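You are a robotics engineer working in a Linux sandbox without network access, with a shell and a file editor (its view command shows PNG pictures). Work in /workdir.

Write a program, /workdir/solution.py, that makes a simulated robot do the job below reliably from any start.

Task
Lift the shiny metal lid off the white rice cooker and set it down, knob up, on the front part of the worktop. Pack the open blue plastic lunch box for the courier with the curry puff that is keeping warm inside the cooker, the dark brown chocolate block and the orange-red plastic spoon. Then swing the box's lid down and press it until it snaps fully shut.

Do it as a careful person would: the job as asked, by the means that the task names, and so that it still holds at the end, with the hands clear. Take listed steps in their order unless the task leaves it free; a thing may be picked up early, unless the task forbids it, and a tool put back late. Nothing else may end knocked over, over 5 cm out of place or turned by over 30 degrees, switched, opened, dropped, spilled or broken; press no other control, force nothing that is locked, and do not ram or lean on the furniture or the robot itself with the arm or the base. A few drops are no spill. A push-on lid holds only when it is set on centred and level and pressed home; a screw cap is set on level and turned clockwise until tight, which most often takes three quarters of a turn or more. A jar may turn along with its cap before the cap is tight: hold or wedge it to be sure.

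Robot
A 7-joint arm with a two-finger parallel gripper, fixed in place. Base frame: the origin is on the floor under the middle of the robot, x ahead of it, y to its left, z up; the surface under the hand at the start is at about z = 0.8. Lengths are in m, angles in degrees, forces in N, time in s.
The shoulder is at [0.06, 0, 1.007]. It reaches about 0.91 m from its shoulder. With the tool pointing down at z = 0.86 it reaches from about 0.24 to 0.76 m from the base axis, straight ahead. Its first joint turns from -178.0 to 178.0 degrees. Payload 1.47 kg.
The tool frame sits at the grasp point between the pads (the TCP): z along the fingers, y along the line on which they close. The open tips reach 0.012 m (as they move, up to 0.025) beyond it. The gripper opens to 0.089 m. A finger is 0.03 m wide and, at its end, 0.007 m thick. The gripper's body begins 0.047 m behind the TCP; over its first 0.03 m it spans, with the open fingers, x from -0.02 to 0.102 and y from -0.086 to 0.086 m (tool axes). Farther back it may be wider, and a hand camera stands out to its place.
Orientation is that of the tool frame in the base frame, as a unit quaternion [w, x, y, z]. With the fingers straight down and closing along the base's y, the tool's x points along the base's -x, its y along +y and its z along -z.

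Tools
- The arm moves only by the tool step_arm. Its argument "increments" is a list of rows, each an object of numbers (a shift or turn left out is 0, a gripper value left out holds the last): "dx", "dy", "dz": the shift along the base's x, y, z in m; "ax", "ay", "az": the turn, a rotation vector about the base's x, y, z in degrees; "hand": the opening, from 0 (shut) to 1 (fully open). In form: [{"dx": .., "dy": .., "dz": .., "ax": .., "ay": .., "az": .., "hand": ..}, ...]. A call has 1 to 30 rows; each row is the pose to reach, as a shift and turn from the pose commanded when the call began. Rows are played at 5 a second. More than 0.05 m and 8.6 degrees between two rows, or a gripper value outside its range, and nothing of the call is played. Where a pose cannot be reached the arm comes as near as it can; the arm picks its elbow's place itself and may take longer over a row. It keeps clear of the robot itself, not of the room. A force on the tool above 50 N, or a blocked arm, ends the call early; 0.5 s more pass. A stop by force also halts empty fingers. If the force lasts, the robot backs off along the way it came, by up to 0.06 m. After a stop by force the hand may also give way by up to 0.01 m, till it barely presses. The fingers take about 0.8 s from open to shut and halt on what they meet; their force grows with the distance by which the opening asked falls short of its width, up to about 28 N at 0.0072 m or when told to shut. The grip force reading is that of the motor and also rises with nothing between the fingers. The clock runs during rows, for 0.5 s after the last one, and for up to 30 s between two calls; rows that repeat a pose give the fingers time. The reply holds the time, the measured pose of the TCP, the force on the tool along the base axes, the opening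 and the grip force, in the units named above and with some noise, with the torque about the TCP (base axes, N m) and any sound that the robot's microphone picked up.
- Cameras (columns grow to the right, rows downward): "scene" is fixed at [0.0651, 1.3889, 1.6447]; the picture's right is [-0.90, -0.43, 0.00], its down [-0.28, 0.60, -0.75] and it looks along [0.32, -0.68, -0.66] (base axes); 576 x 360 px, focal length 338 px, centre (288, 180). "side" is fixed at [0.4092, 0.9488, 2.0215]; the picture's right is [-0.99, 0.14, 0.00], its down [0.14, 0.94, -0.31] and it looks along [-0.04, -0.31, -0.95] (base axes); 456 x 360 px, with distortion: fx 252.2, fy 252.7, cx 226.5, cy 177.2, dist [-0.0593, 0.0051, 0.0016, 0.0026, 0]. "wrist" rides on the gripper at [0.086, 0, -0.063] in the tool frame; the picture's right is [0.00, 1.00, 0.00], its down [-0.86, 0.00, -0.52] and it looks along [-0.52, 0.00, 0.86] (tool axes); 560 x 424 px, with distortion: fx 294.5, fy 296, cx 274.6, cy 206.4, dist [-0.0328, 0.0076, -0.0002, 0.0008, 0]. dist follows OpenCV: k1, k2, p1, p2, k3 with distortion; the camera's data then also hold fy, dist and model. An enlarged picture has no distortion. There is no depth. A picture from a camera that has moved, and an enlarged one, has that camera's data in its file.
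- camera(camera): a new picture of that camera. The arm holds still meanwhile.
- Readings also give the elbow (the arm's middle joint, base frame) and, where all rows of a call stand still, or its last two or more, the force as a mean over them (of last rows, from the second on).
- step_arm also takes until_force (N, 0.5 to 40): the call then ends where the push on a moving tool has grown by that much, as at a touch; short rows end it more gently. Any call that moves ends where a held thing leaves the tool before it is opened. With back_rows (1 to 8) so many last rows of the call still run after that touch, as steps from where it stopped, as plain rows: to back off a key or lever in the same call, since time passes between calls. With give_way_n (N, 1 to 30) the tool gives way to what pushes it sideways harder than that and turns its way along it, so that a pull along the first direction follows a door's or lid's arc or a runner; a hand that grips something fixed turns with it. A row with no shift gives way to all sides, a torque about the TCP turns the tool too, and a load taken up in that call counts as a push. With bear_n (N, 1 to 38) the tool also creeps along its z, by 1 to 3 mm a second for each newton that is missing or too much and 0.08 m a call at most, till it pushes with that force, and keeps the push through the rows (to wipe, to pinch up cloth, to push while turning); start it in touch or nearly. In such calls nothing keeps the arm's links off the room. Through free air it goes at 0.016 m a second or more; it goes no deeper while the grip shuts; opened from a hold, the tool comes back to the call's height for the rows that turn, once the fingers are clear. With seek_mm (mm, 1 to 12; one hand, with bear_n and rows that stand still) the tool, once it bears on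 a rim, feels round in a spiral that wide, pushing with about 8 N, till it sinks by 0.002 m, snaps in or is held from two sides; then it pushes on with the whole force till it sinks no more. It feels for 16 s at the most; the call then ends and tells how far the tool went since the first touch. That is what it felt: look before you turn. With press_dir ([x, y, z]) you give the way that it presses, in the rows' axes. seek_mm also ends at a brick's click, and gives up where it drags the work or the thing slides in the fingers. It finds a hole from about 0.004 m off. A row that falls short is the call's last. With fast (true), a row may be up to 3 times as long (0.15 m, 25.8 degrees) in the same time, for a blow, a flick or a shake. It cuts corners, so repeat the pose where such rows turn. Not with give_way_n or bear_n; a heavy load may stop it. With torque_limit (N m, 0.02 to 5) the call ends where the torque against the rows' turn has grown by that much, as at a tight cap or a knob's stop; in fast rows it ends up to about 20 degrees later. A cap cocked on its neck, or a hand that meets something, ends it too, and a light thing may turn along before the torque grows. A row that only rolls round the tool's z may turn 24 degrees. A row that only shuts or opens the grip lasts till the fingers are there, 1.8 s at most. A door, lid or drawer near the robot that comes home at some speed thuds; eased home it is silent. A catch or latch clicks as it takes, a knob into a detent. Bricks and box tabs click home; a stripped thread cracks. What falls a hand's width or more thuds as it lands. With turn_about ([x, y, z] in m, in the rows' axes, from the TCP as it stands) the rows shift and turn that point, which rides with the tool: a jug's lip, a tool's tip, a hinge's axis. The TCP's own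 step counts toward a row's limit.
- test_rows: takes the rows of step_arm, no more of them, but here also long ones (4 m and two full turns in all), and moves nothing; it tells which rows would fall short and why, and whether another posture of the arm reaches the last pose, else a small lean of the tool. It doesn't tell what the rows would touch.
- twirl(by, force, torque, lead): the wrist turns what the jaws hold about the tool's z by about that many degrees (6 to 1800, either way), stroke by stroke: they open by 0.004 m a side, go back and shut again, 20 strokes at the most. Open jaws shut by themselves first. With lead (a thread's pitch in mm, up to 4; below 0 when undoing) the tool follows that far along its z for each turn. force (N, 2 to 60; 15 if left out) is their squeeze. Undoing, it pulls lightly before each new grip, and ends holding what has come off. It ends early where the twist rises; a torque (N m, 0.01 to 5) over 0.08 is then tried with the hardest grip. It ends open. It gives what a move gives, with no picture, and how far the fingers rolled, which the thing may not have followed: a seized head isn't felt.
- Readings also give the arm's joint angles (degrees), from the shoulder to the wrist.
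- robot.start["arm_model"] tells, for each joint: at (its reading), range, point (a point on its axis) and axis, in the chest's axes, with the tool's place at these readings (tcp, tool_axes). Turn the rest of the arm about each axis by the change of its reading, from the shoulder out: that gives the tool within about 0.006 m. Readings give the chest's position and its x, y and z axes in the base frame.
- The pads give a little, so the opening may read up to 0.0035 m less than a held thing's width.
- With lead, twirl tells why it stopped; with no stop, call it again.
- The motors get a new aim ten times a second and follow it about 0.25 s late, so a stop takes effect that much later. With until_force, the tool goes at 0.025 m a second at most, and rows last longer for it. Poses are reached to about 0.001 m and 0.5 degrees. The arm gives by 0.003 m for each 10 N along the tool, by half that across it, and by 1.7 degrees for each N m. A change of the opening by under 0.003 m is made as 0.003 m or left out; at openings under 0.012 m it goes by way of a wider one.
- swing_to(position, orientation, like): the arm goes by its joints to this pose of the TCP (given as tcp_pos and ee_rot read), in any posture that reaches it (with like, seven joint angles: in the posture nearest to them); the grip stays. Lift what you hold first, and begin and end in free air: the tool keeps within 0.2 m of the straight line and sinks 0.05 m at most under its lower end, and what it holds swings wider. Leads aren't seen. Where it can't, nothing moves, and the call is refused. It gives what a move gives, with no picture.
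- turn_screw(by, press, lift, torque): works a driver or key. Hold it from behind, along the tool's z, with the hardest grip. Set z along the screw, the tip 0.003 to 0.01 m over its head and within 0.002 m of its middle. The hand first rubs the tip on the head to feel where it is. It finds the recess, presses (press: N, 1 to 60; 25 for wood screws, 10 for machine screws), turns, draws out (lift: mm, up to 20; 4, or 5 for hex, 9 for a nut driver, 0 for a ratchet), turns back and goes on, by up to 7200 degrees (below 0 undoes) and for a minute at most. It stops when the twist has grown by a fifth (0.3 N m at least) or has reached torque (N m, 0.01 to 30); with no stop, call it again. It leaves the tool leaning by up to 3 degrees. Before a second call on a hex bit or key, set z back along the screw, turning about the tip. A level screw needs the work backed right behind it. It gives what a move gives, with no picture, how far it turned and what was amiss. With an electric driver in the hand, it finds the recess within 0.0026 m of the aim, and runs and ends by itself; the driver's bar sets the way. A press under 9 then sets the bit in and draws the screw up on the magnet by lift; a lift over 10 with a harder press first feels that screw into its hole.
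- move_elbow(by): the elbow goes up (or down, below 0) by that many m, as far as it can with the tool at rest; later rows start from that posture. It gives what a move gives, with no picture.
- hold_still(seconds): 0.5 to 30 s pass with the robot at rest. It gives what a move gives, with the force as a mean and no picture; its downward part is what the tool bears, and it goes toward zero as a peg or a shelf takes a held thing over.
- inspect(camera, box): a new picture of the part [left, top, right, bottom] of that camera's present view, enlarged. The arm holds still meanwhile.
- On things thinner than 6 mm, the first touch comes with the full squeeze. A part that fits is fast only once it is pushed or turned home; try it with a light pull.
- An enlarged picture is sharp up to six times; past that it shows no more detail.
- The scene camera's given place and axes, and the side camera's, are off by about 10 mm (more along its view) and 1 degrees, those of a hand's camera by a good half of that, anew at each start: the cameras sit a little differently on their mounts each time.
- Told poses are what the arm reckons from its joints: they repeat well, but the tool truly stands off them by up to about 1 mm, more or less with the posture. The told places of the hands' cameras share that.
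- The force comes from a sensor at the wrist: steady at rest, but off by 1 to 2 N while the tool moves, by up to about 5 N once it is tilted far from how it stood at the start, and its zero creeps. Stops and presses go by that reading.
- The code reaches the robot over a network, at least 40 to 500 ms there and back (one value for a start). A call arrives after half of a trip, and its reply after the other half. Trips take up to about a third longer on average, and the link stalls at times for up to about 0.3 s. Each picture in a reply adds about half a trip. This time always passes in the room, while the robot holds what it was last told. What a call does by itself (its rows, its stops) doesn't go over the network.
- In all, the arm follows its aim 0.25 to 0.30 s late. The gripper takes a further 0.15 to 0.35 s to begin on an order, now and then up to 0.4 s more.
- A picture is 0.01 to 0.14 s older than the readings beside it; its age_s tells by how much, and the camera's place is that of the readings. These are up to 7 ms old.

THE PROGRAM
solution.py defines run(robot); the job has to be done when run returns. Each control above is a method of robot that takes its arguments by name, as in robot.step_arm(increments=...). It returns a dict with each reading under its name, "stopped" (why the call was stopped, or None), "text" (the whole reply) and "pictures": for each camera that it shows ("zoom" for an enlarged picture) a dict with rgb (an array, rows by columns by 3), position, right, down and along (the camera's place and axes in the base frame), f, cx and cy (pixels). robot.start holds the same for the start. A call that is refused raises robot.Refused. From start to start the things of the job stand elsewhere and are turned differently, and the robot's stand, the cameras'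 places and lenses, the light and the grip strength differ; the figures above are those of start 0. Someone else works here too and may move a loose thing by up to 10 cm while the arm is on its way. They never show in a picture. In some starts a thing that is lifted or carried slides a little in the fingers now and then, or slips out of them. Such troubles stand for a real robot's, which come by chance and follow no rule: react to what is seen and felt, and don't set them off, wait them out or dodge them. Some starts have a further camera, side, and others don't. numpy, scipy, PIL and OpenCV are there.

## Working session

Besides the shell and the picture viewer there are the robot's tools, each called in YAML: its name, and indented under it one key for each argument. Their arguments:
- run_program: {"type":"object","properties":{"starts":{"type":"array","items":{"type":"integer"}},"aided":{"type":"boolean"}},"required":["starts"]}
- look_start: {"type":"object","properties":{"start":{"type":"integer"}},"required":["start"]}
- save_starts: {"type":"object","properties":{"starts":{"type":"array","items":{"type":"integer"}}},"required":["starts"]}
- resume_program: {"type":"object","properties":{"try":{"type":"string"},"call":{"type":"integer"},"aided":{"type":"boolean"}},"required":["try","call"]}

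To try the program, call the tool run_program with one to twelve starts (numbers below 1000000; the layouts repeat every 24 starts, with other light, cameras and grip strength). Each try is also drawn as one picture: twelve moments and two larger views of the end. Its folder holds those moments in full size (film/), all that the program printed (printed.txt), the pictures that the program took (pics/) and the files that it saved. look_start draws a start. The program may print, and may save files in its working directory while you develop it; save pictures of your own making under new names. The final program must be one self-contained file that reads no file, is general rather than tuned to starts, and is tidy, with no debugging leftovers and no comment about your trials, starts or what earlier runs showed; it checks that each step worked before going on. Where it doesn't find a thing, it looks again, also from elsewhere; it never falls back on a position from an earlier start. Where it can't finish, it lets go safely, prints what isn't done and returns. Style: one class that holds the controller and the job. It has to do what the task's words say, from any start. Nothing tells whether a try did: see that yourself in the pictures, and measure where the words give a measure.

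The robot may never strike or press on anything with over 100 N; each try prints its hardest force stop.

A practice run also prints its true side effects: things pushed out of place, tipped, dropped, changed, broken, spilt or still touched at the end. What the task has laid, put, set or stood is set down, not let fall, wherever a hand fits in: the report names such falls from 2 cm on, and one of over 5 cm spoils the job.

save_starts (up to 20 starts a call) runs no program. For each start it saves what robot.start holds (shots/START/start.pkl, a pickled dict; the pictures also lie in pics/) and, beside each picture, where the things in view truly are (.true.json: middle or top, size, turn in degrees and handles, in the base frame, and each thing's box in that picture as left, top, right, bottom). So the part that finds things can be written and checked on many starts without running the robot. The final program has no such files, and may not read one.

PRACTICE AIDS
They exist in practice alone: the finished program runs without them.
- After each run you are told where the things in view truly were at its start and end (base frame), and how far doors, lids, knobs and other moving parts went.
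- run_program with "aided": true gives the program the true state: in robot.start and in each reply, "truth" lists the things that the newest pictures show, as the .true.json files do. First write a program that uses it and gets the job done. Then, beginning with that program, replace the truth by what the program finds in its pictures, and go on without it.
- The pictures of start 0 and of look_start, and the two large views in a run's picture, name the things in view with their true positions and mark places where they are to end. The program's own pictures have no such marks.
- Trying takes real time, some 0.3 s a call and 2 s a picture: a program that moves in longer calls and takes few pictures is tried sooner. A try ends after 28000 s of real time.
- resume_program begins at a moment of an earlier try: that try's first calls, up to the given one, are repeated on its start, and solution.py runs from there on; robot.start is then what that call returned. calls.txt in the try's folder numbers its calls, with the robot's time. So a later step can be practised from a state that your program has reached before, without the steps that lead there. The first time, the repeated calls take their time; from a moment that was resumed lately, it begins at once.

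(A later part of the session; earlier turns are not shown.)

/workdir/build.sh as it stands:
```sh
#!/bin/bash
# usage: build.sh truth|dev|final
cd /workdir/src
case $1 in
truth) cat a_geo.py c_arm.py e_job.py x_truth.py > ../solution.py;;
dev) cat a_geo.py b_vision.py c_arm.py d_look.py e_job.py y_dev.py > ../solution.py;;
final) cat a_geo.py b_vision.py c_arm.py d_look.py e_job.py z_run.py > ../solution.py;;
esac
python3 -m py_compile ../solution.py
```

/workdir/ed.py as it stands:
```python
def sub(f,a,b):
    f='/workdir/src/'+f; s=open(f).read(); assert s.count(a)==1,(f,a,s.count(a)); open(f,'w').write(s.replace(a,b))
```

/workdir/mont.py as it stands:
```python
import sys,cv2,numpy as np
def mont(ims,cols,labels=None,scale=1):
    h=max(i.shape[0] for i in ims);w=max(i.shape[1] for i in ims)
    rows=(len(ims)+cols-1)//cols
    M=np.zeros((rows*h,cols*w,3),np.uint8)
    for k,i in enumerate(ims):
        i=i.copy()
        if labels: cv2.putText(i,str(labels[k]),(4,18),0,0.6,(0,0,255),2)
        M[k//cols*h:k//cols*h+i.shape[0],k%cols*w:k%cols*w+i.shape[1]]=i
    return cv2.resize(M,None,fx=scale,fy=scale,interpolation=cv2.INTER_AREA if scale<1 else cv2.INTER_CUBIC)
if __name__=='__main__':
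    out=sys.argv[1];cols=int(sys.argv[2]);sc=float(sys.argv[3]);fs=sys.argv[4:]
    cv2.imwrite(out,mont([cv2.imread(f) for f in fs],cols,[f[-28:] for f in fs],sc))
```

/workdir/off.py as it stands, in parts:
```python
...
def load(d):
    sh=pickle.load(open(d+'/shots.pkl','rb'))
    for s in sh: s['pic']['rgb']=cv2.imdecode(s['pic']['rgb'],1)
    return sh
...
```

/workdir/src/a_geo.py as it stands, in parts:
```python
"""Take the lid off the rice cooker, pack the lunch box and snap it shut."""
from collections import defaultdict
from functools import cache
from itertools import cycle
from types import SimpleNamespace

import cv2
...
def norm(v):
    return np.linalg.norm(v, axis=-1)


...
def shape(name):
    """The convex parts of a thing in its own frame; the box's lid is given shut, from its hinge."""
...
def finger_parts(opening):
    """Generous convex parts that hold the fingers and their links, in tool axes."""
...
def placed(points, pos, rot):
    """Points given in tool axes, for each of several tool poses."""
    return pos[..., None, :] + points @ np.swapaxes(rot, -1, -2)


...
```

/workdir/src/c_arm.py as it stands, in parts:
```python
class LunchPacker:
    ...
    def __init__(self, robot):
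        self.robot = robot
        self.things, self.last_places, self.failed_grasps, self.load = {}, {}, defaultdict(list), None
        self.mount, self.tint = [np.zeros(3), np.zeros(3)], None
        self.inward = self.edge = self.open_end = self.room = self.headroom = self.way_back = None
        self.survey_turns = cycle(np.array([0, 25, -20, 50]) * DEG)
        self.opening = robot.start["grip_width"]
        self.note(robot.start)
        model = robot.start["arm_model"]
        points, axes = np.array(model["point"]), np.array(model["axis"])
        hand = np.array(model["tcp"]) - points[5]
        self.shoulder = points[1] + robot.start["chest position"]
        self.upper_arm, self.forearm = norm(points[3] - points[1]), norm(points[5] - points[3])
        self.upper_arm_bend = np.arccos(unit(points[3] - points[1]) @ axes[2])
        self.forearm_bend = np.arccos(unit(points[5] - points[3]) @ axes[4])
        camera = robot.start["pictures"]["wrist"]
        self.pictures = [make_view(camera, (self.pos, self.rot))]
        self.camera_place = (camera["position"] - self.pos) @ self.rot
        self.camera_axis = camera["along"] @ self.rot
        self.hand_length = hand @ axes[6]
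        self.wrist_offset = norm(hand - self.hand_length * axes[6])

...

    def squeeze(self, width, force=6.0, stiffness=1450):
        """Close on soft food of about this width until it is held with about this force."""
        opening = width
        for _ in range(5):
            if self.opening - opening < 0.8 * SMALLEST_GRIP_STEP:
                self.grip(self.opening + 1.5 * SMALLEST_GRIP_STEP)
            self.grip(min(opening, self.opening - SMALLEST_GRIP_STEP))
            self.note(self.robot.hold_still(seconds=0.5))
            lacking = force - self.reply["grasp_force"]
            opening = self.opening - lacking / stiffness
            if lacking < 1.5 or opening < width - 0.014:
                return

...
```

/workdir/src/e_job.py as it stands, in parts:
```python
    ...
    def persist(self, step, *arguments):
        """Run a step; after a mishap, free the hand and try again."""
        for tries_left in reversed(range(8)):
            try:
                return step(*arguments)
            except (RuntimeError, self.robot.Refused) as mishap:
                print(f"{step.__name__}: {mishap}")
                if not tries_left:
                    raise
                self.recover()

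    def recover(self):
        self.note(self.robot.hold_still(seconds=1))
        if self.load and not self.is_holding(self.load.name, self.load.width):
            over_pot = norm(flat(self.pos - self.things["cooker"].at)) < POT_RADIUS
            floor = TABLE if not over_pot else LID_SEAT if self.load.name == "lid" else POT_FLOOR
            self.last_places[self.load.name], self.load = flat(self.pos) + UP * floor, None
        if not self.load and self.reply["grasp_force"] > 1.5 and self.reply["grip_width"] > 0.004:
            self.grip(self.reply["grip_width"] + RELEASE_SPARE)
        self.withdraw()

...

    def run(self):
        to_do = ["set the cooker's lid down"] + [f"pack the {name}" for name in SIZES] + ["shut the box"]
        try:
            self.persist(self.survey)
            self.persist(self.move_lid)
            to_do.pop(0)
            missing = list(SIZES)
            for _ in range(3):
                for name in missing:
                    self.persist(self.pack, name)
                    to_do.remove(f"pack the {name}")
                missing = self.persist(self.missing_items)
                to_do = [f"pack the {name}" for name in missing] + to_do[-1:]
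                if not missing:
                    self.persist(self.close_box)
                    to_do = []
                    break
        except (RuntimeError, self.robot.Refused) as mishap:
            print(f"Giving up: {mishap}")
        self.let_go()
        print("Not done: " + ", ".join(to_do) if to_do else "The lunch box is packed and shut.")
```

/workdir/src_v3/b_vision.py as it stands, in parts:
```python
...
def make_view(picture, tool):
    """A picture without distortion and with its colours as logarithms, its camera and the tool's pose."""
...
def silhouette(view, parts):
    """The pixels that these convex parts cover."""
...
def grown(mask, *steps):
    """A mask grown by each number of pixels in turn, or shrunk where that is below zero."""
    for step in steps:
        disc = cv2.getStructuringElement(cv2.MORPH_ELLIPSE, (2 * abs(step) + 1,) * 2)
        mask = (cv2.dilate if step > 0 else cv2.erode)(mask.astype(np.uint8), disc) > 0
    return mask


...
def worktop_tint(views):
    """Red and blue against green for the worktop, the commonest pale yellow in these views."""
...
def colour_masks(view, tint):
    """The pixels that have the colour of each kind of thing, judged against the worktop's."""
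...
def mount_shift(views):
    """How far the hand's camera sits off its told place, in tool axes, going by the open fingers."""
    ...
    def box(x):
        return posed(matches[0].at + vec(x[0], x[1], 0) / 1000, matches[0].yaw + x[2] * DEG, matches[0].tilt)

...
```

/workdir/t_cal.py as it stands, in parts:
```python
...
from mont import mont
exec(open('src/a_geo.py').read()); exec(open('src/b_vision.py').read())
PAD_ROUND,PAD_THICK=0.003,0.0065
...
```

View /workdir/runs/030_start134/film.png

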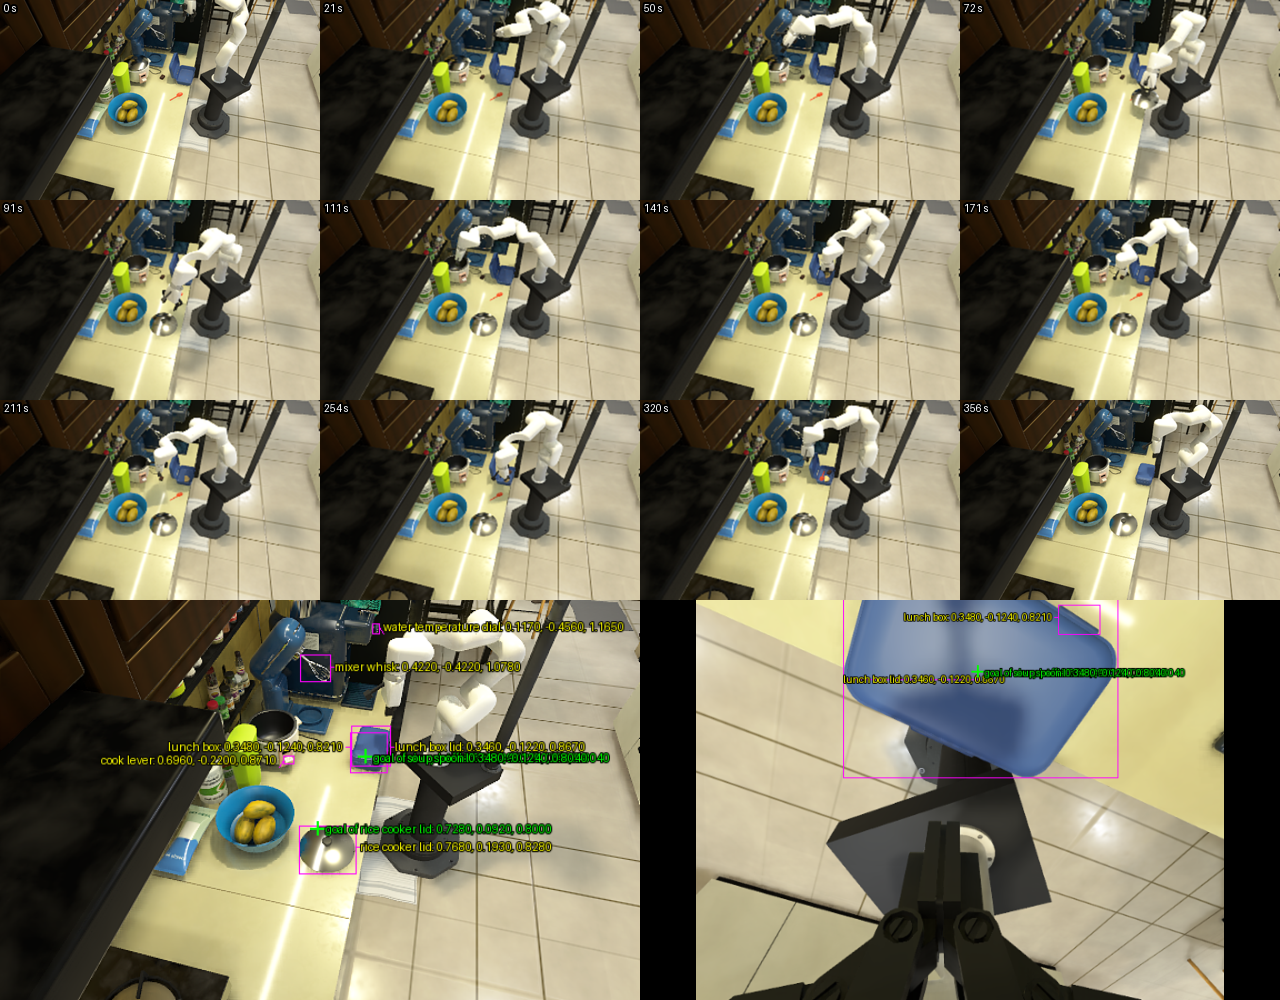

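```bash
cd /workdir && python3 - <<'E'
from ed import sub
sub('c_arm.py','def squeeze(self, width, force=6.0, stiffness=1450):','def squeeze(self, width, force=5.6, stiffness=1450):')
sub('c_arm.py','if lacking < 1.5 or opening','if lacking < 1.3 or opening')
sub('e_job.py','''            except (RuntimeError, self.robot.Refused) as mishap:
                print(f"{step.__name__}: {mishap}")''','''            except Exception as mishap:
                print(f"{step.__name__}: {mishap}")''')
sub('e_job.py','''        except (RuntimeError, self.robot.Refused) as mishap:
            print(f"Giving up''','''        except Exception as mishap:
            print(f"Giving up''')
sub('e_job.py','''    def recover(self):
''','''    def recover(self):
        """Note where a lost load should be looked for, free the fingers and back away."""
''')
sub('e_job.py','''    def run(self):
''','''    def run(self):
        """Do the job, and shut the box only once all three items are seen in it."""
''')
sub('a_geo.py','''"""Take the lid off the rice cooker, pack the lunch box and snap it shut."""''','''"""Take the lid off the rice cooker, pack the lunch box and snap it shut.

The hand's camera is calibrated on the fingers and the box. Things are found by fitting their
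silhouettes to patches of their colour, grasps and routes are chosen by their clearance, and
each step is checked by sight or touch and repeated if it has not worked.
"""''')
E
ls shots | wc -l; ls shots | sort -n | tr '\n' ' '; echo; cat t_items.py | head -60; cat vlib.py | head -40
```

```text
40
0 1 2 3 4 5 6 7 8 9 10 11 12 13 14 15 16 17 18 19 20 21 22 23 24 25 26 27 28 29 30 31 32 33 34 35 36 37 38 39 
from label import *
import multiprocessing as mp
def work(d):
    l,V=labelled(d); rows=[]
    if not V: return []
    box0=l.things['box']; cooker=l.things['cooker']
    for i,v in enumerate(V):
        tag=v.s['tag']; l.things['box']=box0; l.things.pop('lid',None)
        if 'lid' in v.true and v.true['lid'].at[2]<0.85: l.things['lid']=v.true['lid']
        if v.s['load'] or tag=='check box' or (tag=='spot box' and v.s['width']<0.01): continue
        shut=v.true.get('box',box0).tilt<1
        names=['chocolate','spoon'] if tag in('survey','start') else ['box','chocolate','spoon','curry puff'][:1 if shut else 4] if tag=='spot box' else [tag[5:]] if tag[5:] in list(SIZES) else []
        for n in names:
            t0=time.process_time()
            if tag in('survey','start'): l.things.pop('cooker',None)
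            m=l.match_box(v) if n=='box' else l.match_lid(v) if n=='lid' else l.match_item(v,n)
            l.things['cooker']=cooker
            if n=='spoon' and tag=='spot spoon' and is_plain(m): l.things[n]=m
            t=v.true.get(n); dt=time.process_time()-t0
            if d.endswith('022_start7') and n=='chocolate': t=V[1].true[n]
            if d.endswith('022_start10') and n=='curry puff' and i>20: t=posed(vec(0.407,0.216,0.804),67*DEG); t.ttilt=0
            vis=np.mean(sample(v,~v.hidden,np.vstack(solids(n,t))[None])) if t and n!='lid' else 0
            if m: m=SimpleNamespace(**{k:x for k,x in vars(m).items() if k not in('view','pixels')})
            rows.append(dict(d=d,i=i,tag=tag,n=n,m=m,t=t,vis=vis,dt=dt,w=v.s['width']))
    return rows
if __name__=='__main__':
    R=sum(mp.Pool(2).map(work,data.runs(*sys.argv[1:] or ['0[12][0-9]']),1),[]); pickle.dump(R,open('items.pkl','wb'))
import data,cv2,numpy as np,sys,pickle,time
from mont import mont
exec(''.join(open(f'src/{n}.py').read() for n in('a_geo','b_vision','c_arm','d_look','e_job')))
def bare():
    l=LunchPacker.__new__(LunchPacker); l.shoulder=np.array([0.06,0,1.007]); l.things={}; l.reply={'grip_width':0.089}; l.load=None
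    l.mount=[np.zeros(3),np.zeros(3)]; return l
def views(d):
    S=[s for s in data.load(d) if s['cam']=='wrist']
    vs=[make_view(s['pic'],(s['pos'],s['rot'])) for s in S]
    for v,s in zip(vs,S): v.s=s
    sv=[v for v in vs if v.s['tag'] in('survey','start')]
    if len(sv)<3: return None,[]
    l=bare(); l.sv=l.calibrate(sv); l.inward,l.edge=front_edge(l.sv); out=[]
    for v in vs:
        l.reply={'grip_width':v.s['width']}; out.append(l.develop(v))
    c=[true_thing(s,'lid') for s in S if true_thing(s,'lid')] or [posed(s['things']['cooker'][0]) for s in S if 'cooker' in s['things']][-1:]
    l.things['cooker']=c[0]
    return l,out
def bgr(v): return v.rgb.clip(0,255).astype(np.uint8)[...,::-1].copy()
def true_thing(s,name):
    t=data.tr(s,name)
    if not t: return None
    th=posed(vec(*t.get('centre',t.get('top'))[:2],TABLE if name=='box' else t['foot_top_z'][0]),t['yaw']*DEG,0.0); th.ttilt=t.get('tilt',0)
    if name=='box':
        fl=data.tr(s,'lunch box lid'); th.tilt=fl['now']*DEG if fl else FLAP_OPEN
    return th
def draw(M,v,parts,col):
    m=silhouette(v,parts); M[m&~grown(m,-1)]=col
```

save_starts:
  starts: [200,201,202,203,204,205,206,207,208,209,210,211,212,213,214,215,216,217,218,219]

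```text
shots/200: start.pkl, pics/000_scene.true.json, pics/000_wrist.true.json, pics/000_side.true.json
shots/201: start.pkl, pics/000_scene.true.json, pics/000_wrist.true.json, pics/000_side.true.json
shots/202: start.pkl, pics/000_scene.true.json, pics/000_wrist.true.json, pics/000_side.true.json
shots/203: start.pkl, pics/000_scene.true.json, pics/000_wrist.true.json, pics/000_side.true.json
shots/204: start.pkl, pics/000_scene.true.json, pics/000_wrist.true.json, pics/000_side.true.json
shots/205: start.pkl, pics/000_scene.true.json, pics/000_wrist.true.json, pics/000_side.true.json
shots/206: start.pkl, pics/000_scene.true.json, pics/000_wrist.true.json, pics/000_side.true.json
shots/207: start.pkl, pics/000_scene.true.json, pics/000_wrist.true.json, pics/000_side.true.json
shots/208: start.pkl, pics/000_scene.true.json, pics/000_wrist.true.json, pics/000_side.true.json
shots/209: start.pkl, pics/000_scene.true.json, pics/000_wrist.true.json, pics/000_side.true.json
shots/210: start.pkl, pics/000_scene.true.json, pics/000_wrist.true.json, pics/000_side.true.json
shots/211: start.pkl, pics/000_scene.true.json, pics/000_wrist.true.json, pics/000_side.true.json
shots/212: start.pkl, pics/000_scene.true.json, pics/000_wrist.true.json, pics/000_side.true.json
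shots/213: start.pkl, pics/000_scene.true.json, pics/000_wrist.true.json, pics/000_side.true.json
shots/214: start.pkl, pics/000_scene.true.json, pics/000_wrist.true.json, pics/000_side.true.json
shots/215: start.pkl, pics/000_scene.true.json, pics/000_wrist.true.json, pics/000_side.true.json
shots/216: start.pkl, pics/000_scene.true.json, pics/000_wrist.true.json, pics/000_side.true.json
shots/217: start.pkl, pics/000_scene.true.json, pics/000_wrist.true.json, pics/000_side.true.json
shots/218: start.pkl, pics/000_scene.true.json, pics/000_wrist.true.json, pics/000_side.true.json
shots/219: start.pkl, pics/000_scene.true.json, pics/000_wrist.true.json, pics/000_side.true.json
```

save_starts:
  starts: [220,221,222,223,224,225,226,227,228,229,230,231,232,233,234,235,236,237,238,239]

```text
shots/220: start.pkl, pics/000_scene.true.json, pics/000_wrist.true.json, pics/000_side.true.json
shots/221: start.pkl, pics/000_scene.true.json, pics/000_wrist.true.json, pics/000_side.true.json
shots/222: start.pkl, pics/000_scene.true.json, pics/000_wrist.true.json, pics/000_side.true.json
shots/223: start.pkl, pics/000_scene.true.json, pics/000_wrist.true.json, pics/000_side.true.json
shots/224: start.pkl, pics/000_scene.true.json, pics/000_wrist.true.json, pics/000_side.true.json
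shots/225: start.pkl, pics/000_scene.true.json, pics/000_wrist.true.json, pics/000_side.true.json
shots/226: start.pkl, pics/000_scene.true.json, pics/000_wrist.true.json, pics/000_side.true.json
shots/227: start.pkl, pics/000_scene.true.json, pics/000_wrist.true.json, pics/000_side.true.json
shots/228: start.pkl, pics/000_scene.true.json, pics/000_wrist.true.json, pics/000_side.true.json
shots/229: start.pkl, pics/000_scene.true.json, pics/000_wrist.true.json, pics/000_side.true.json
shots/230: start.pkl, pics/000_scene.true.json, pics/000_wrist.true.json, pics/000_side.true.json
shots/231: start.pkl, pics/000_scene.true.json, pics/000_wrist.true.json, pics/000_side.true.json
shots/232: start.pkl, pics/000_scene.true.json, pics/000_wrist.true.json, pics/000_side.true.json
shots/233: start.pkl, pics/000_scene.true.json, pics/000_wrist.true.json, pics/000_side.true.json
shots/234: start.pkl, pics/000_scene.true.json, pics/000_wrist.true.json, pics/000_side.true.json
shots/235: start.pkl, pics/000_scene.true.json, pics/000_wrist.true.json, pics/000_side.true.json
shots/236: start.pkl, pics/000_scene.true.json, pics/000_wrist.true.json, pics/000_side.true.json
shots/237: start.pkl, pics/000_scene.true.json, pics/000_wrist.true.json, pics/000_side.true.json
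shots/238: start.pkl, pics/000_scene.true.json, pics/000_wrist.true.json, pics/000_side.true.json
shots/239: start.pkl, pics/000_scene.true.json, pics/000_wrist.true.json, pics/000_side.true.json
```

save_starts:
  starts: [240,241,242,243,244,245,246,247,248,249,250,251,252,253,254,255,256,257,258,259]

```text
shots/240: start.pkl, pics/000_scene.true.json, pics/000_wrist.true.json, pics/000_side.true.json
shots/241: start.pkl, pics/000_scene.true.json, pics/000_wrist.true.json, pics/000_side.true.json
shots/242: start.pkl, pics/000_scene.true.json, pics/000_wrist.true.json, pics/000_side.true.json
shots/243: start.pkl, pics/000_scene.true.json, pics/000_wrist.true.json, pics/000_side.true.json
shots/244: start.pkl, pics/000_scene.true.json, pics/000_wrist.true.json, pics/000_side.true.json
shots/245: start.pkl, pics/000_scene.true.json, pics/000_wrist.true.json, pics/000_side.true.json
shots/246: start.pkl, pics/000_scene.true.json, pics/000_wrist.true.json, pics/000_side.true.json
shots/247: start.pkl, pics/000_scene.true.json, pics/000_wrist.true.json, pics/000_side.true.json
shots/248: start.pkl, pics/000_scene.true.json, pics/000_wrist.true.json, pics/000_side.true.json
shots/249: start.pkl, pics/000_scene.true.json, pics/000_wrist.true.json, pics/000_side.true.json
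shots/250: start.pkl, pics/000_scene.true.json, pics/000_wrist.true.json, pics/000_side.true.json
shots/251: start.pkl, pics/000_scene.true.json, pics/000_wrist.true.json, pics/000_side.true.json
shots/252: start.pkl, pics/000_scene.true.json, pics/000_wrist.true.json, pics/000_side.true.json
shots/253: start.pkl, pics/000_scene.true.json, pics/000_wrist.true.json, pics/000_side.true.json
shots/254: start.pkl, pics/000_scene.true.json, pics/000_wrist.true.json, pics/000_side.true.json
shots/255: start.pkl, pics/000_scene.true.json, pics/000_wrist.true.json, pics/000_side.true.json
shots/256: start.pkl, pics/000_scene.true.json, pics/000_wrist.true.json, pics/000_side.true.json
shots/257: start.pkl, pics/000_scene.true.json, pics/000_wrist.true.json, pics/000_side.true.json
shots/258: start.pkl, pics/000_scene.true.json, pics/000_wrist.true.json, pics/000_side.true.json
shots/259: start.pkl, pics/000_scene.true.json, pics/000_wrist.true.json, pics/000_side.true.json
```

save_starts:
  starts: [260,261,262,263,264,265,266,267,268,269,270,271,272,273,274,275,276,277,278,279]

```text
shots/260: start.pkl, pics/000_scene.true.json, pics/000_wrist.true.json, pics/000_side.true.json
shots/261: start.pkl, pics/000_scene.true.json, pics/000_wrist.true.json, pics/000_side.true.json
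shots/262: start.pkl, pics/000_scene.true.json, pics/000_wrist.true.json, pics/000_side.true.json
shots/263: start.pkl, pics/000_scene.true.json, pics/000_wrist.true.json, pics/000_side.true.json
shots/264: start.pkl, pics/000_scene.true.json, pics/000_wrist.true.json, pics/000_side.true.json
shots/265: start.pkl, pics/000_scene.true.json, pics/000_wrist.true.json, pics/000_side.true.json
shots/266: start.pkl, pics/000_scene.true.json, pics/000_wrist.true.json, pics/000_side.true.json
shots/267: start.pkl, pics/000_scene.true.json, pics/000_wrist.true.json, pics/000_side.true.json
shots/268: start.pkl, pics/000_scene.true.json, pics/000_wrist.true.json, pics/000_side.true.json
shots/269: start.pkl, pics/000_scene.true.json, pics/000_wrist.true.json, pics/000_side.true.json
shots/270: start.pkl, pics/000_scene.true.json, pics/000_wrist.true.json, pics/000_side.true.json
shots/271: start.pkl, pics/000_scene.true.json, pics/000_wrist.true.json, pics/000_side.true.json
shots/272: start.pkl, pics/000_scene.true.json, pics/000_wrist.true.json, pics/000_side.true.json
shots/273: start.pkl, pics/000_scene.true.json, pics/000_wrist.true.json, pics/000_side.true.json
shots/274: start.pkl, pics/000_scene.true.json, pics/000_wrist.true.json, pics/000_side.true.json
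shots/275: start.pkl, pics/000_scene.true.json, pics/000_wrist.true.json, pics/000_side.true.json
shots/276: start.pkl, pics/000_scene.true.json, pics/000_wrist.true.json, pics/000_side.true.json
shots/277: start.pkl, pics/000_scene.true.json, pics/000_wrist.true.json, pics/000_side.true.json
shots/278: start.pkl, pics/000_scene.true.json, pics/000_wrist.true.json, pics/000_side.true.json
shots/279: start.pkl, pics/000_scene.true.json, pics/000_wrist.true.json, pics/000_side.true.json
```

save_starts:
  starts: [280,281,282,283,284,285,286,287,288,289,290,291,292,293,294,295,296,297,298,299]

```text
shots/280: start.pkl, pics/000_scene.true.json, pics/000_wrist.true.json, pics/000_side.true.json
shots/281: start.pkl, pics/000_scene.true.json, pics/000_wrist.true.json, pics/000_side.true.json
shots/282: start.pkl, pics/000_scene.true.json, pics/000_wrist.true.json, pics/000_side.true.json
shots/283: start.pkl, pics/000_scene.true.json, pics/000_wrist.true.json, pics/000_side.true.json
shots/284: start.pkl, pics/000_scene.true.json, pics/000_wrist.true.json, pics/000_side.true.json
shots/285: start.pkl, pics/000_scene.true.json, pics/000_wrist.true.json, pics/000_side.true.json
shots/286: start.pkl, pics/000_scene.true.json, pics/000_wrist.true.json, pics/000_side.true.json
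shots/287: start.pkl, pics/000_scene.true.json, pics/000_wrist.true.json, pics/000_side.true.json
shots/288: start.pkl, pics/000_scene.true.json, pics/000_wrist.true.json, pics/000_side.true.json
shots/289: start.pkl, pics/000_scene.true.json, pics/000_wrist.true.json, pics/000_side.true.json
shots/290: start.pkl, pics/000_scene.true.json, pics/000_wrist.true.json, pics/000_side.true.json
shots/291: start.pkl, pics/000_scene.true.json, pics/000_wrist.true.json, pics/000_side.true.json
shots/292: start.pkl, pics/000_scene.true.json, pics/000_wrist.true.json, pics/000_side.true.json
shots/293: start.pkl, pics/000_scene.true.json, pics/000_wrist.true.json, pics/000_side.true.json
shots/294: start.pkl, pics/000_scene.true.json, pics/000_wrist.true.json, pics/000_side.true.json
shots/295: start.pkl, pics/000_scene.true.json, pics/000_wrist.true.json, pics/000_side.true.json
shots/296: start.pkl, pics/000_scene.true.json, pics/000_wrist.true.json, pics/000_side.true.json
shots/297: start.pkl, pics/000_scene.true.json, pics/000_wrist.true.json, pics/000_side.true.json
shots/298: start.pkl, pics/000_scene.true.json, pics/000_wrist.true.json, pics/000_side.true.json
shots/299: start.pkl, pics/000_scene.true.json, pics/000_wrist.true.json, pics/000_side.true.json
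```

```bash
cd /workdir && ls shots | wc -l && ls runs | tail -3 && grep -n "force=5.6\|lacking < \|except Exception" src/*.py && ./build.sh dev && cat > t_light.py <<'E'
import pickle,glob,sys,json
import numpy as np
exec(''.join(open(f'src/{n}.py').read() for n in('a_geo','b_vision','c_arm','d_look','e_job')))
rows=[]
for n in range(200,300):
    s=pickle.load(open(f'shots/{n}/start.pkl','rb'))
    pos=np.array(s['tcp_pos']); rot=Rotation.from_quat(np.roll(s['ee_rot'],-1)).as_matrix()
    v=make_view(s['pictures']['wrist'],(pos,rot))
    try: tint=worktop_tint([v])
    except RuntimeError: tint=np.array([9,9.])
    v.hidden=np.zeros(v.rgb.shape[:2],bool); m=colour_masks(v,tint)
    w=m['worktop']; g=np.median(v.rgb[w],axis=0) if w.any() else np.zeros(3)
    core=grown(w,-4)
    noise=np.std((v.rgb[...,1]-cv2.GaussianBlur(v.rgb[...,1],(0,0),2))[core]) if core.any() else 0
    sat=np.mean(v.rgb.max(axis=-1)>252)
    try: sh=norm(mount_shift([v]))*1000
    except RuntimeError: sh=-1
    rows.append([n,*tint,*g,noise,sat,sh,v.lens[0,0]])
R=np.array(rows); names='tintR tintB R G B noise sat mount f'.split()
for k,nm in enumerate(names,1):
    o=np.argsort(R[:,k]); print(nm,'med %.2f'%np.median(R[:,k]),'low',[(int(R[i,0]),round(float(R[i,k]),2)) for i in o[:3]],'high',[(int(R[i,0]),round(float(R[i,k]),2)) for i in o[-3:]])
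E
python3 t_light.py
```

```text
140
030_start140
030_start141
030_start142
src/c_arm.py:79:    def squeeze(self, width, force=5.6, stiffness=1450):
src/c_arm.py:89:            if lacking < 1.3 or opening < width - 0.014:
src/e_job.py:205:            except Exception as mishap:
src/e_job.py:249:        except Exception as mishap:
tintR med 0.04 low [(204, -0.09), (273, -0.01), (203, -0.01)] high [(244, 0.12), (259, 0.13), (253, 0.19)]
tintB med -0.39 low [(259, -0.47), (287, -0.45), (244, -0.44)] high [(237, -0.29), (251, -0.29), (204, -0.28)]
R med 207.44 low [(270, 156.16), (254, 159.91), (263, 160.0)] high [(216, 252.0), (251, 253.18), (253, 253.64)]
G med 198.50 low [(270, 145.59), (263, 150.75), (254, 151.5)] high [(280, 236.41), (216, 239.09), (251, 247.73)]
B med 130.18 low [(270, 90.59), (263, 99.81), (254, 100.12)] high [(272, 157.48), (215, 158.51), (251, 168.18)]
noise med 3.00 low [(263, 1.28), (290, 1.31), (270, 1.34)] high [(215, 5.59), (279, 5.89), (278, 6.85)]
sat med 0.00 low [(201, 0.0), (205, 0.0), (220, 0.0)] high [(217, 0.24), (251, 0.27), (253, 0.31)]
mount med -1.00 low [(200, -1.0), (201, -1.0), (202, -1.0)] high [(297, -1.0), (299, -1.0), (243, 4.4)]
f med 294.50 low [(200, 294.5), (201, 294.5), (202, 294.5)] high [(297, 294.5), (298, 294.5), (299, 294.5)]
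```

```bash
cd /workdir && cat > t4.py <<'E'
import pickle
from mont import mont
exec(''.join(open(f'src/{n}.py').read() for n in('a_geo','b_vision','c_arm','d_look','e_job')))
ims=[]
for n in (5,200,204,253,251,270,278,259,263):
    s=pickle.load(open(f'shots/{n}/start.pkl','rb'))
    pos=np.array(s['tcp_pos']); rot=Rotation.from_quat(np.roll(s['ee_rot'],-1)).as_matrix()
    p=s['pictures']['wrist']; v=make_view(p,(pos,rot))
    try: sh=np.round(mount_shift([v])*1000,1)
    except RuntimeError as e: sh=e
    print(n,s['grip_width'],p['f'],p.get('fy'),p['cx'],np.round(p.get('dist'),3),np.round((p['position']-pos)@rot,4),sh)
    im=v.rgb.clip(0,255).astype(np.uint8)[...,::-1].copy()
    for part in finger_parts(0.089)[:2]:
        m=silhouette(v,[placed(part,pos,rot)]); im[m&~grown(m,-1)]=(0,0,255)
    cv2.putText(im,str(n),(10,30),0,1,(255,0,255),2); ims.append(cv2.resize(im,None,fx=0.65,fy=0.65))
cv2.imwrite('v/a.png',np.vstack([np.hstack(ims[i:i+3]) for i in (0,3,6)]))
E
python3 t4.py
```

```text
5 0.0887 294.5 296.0 274.6 [-0.033  0.008 -0.     0.001  0.   ] [ 0.0864  0.0001 -0.0627] cannot make out the fingers
200 0.0888 294.5 296.0 274.6 [-0.033  0.008 -0.     0.001  0.   ] [ 0.0863  0.0002 -0.0625] cannot make out the fingers
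204 0.0889 294.5 296.0 274.6 [-0.033  0.008 -0.     0.001  0.   ] [ 0.086   0.0001 -0.0624] cannot make out the fingers
253 0.0889 294.5 296.0 274.6 [-0.033  0.008 -0.     0.001  0.   ] [ 0.086  -0.0002 -0.0623] cannot make out the fingers
251 0.0887 294.5 296.0 274.6 [-0.033  0.008 -0.     0.001  0.   ] [ 0.0863 -0.0004 -0.0622] cannot make out the fingers
270 0.0887 294.5 296.0 274.6 [-0.033  0.008 -0.     0.001  0.   ] [ 0.0861  0.     -0.0626] cannot make out the fingers
278 0.0888 294.5 296.0 274.6 [-0.033  0.008 -0.     0.001  0.   ] [ 0.086   0.0003 -0.0625] cannot make out the fingers
259 0.0887 294.5 296.0 274.6 [-0.033  0.008 -0.     0.001  0.   ] [ 0.0864 -0.0002 -0.0624] cannot make out the fingers
263 0.0888 294.5 296.0 274.6 [-0.033  0.008 -0.     0.001  0.   ] [ 0.0863 -0.     -0.0625] cannot make out the fingers
```

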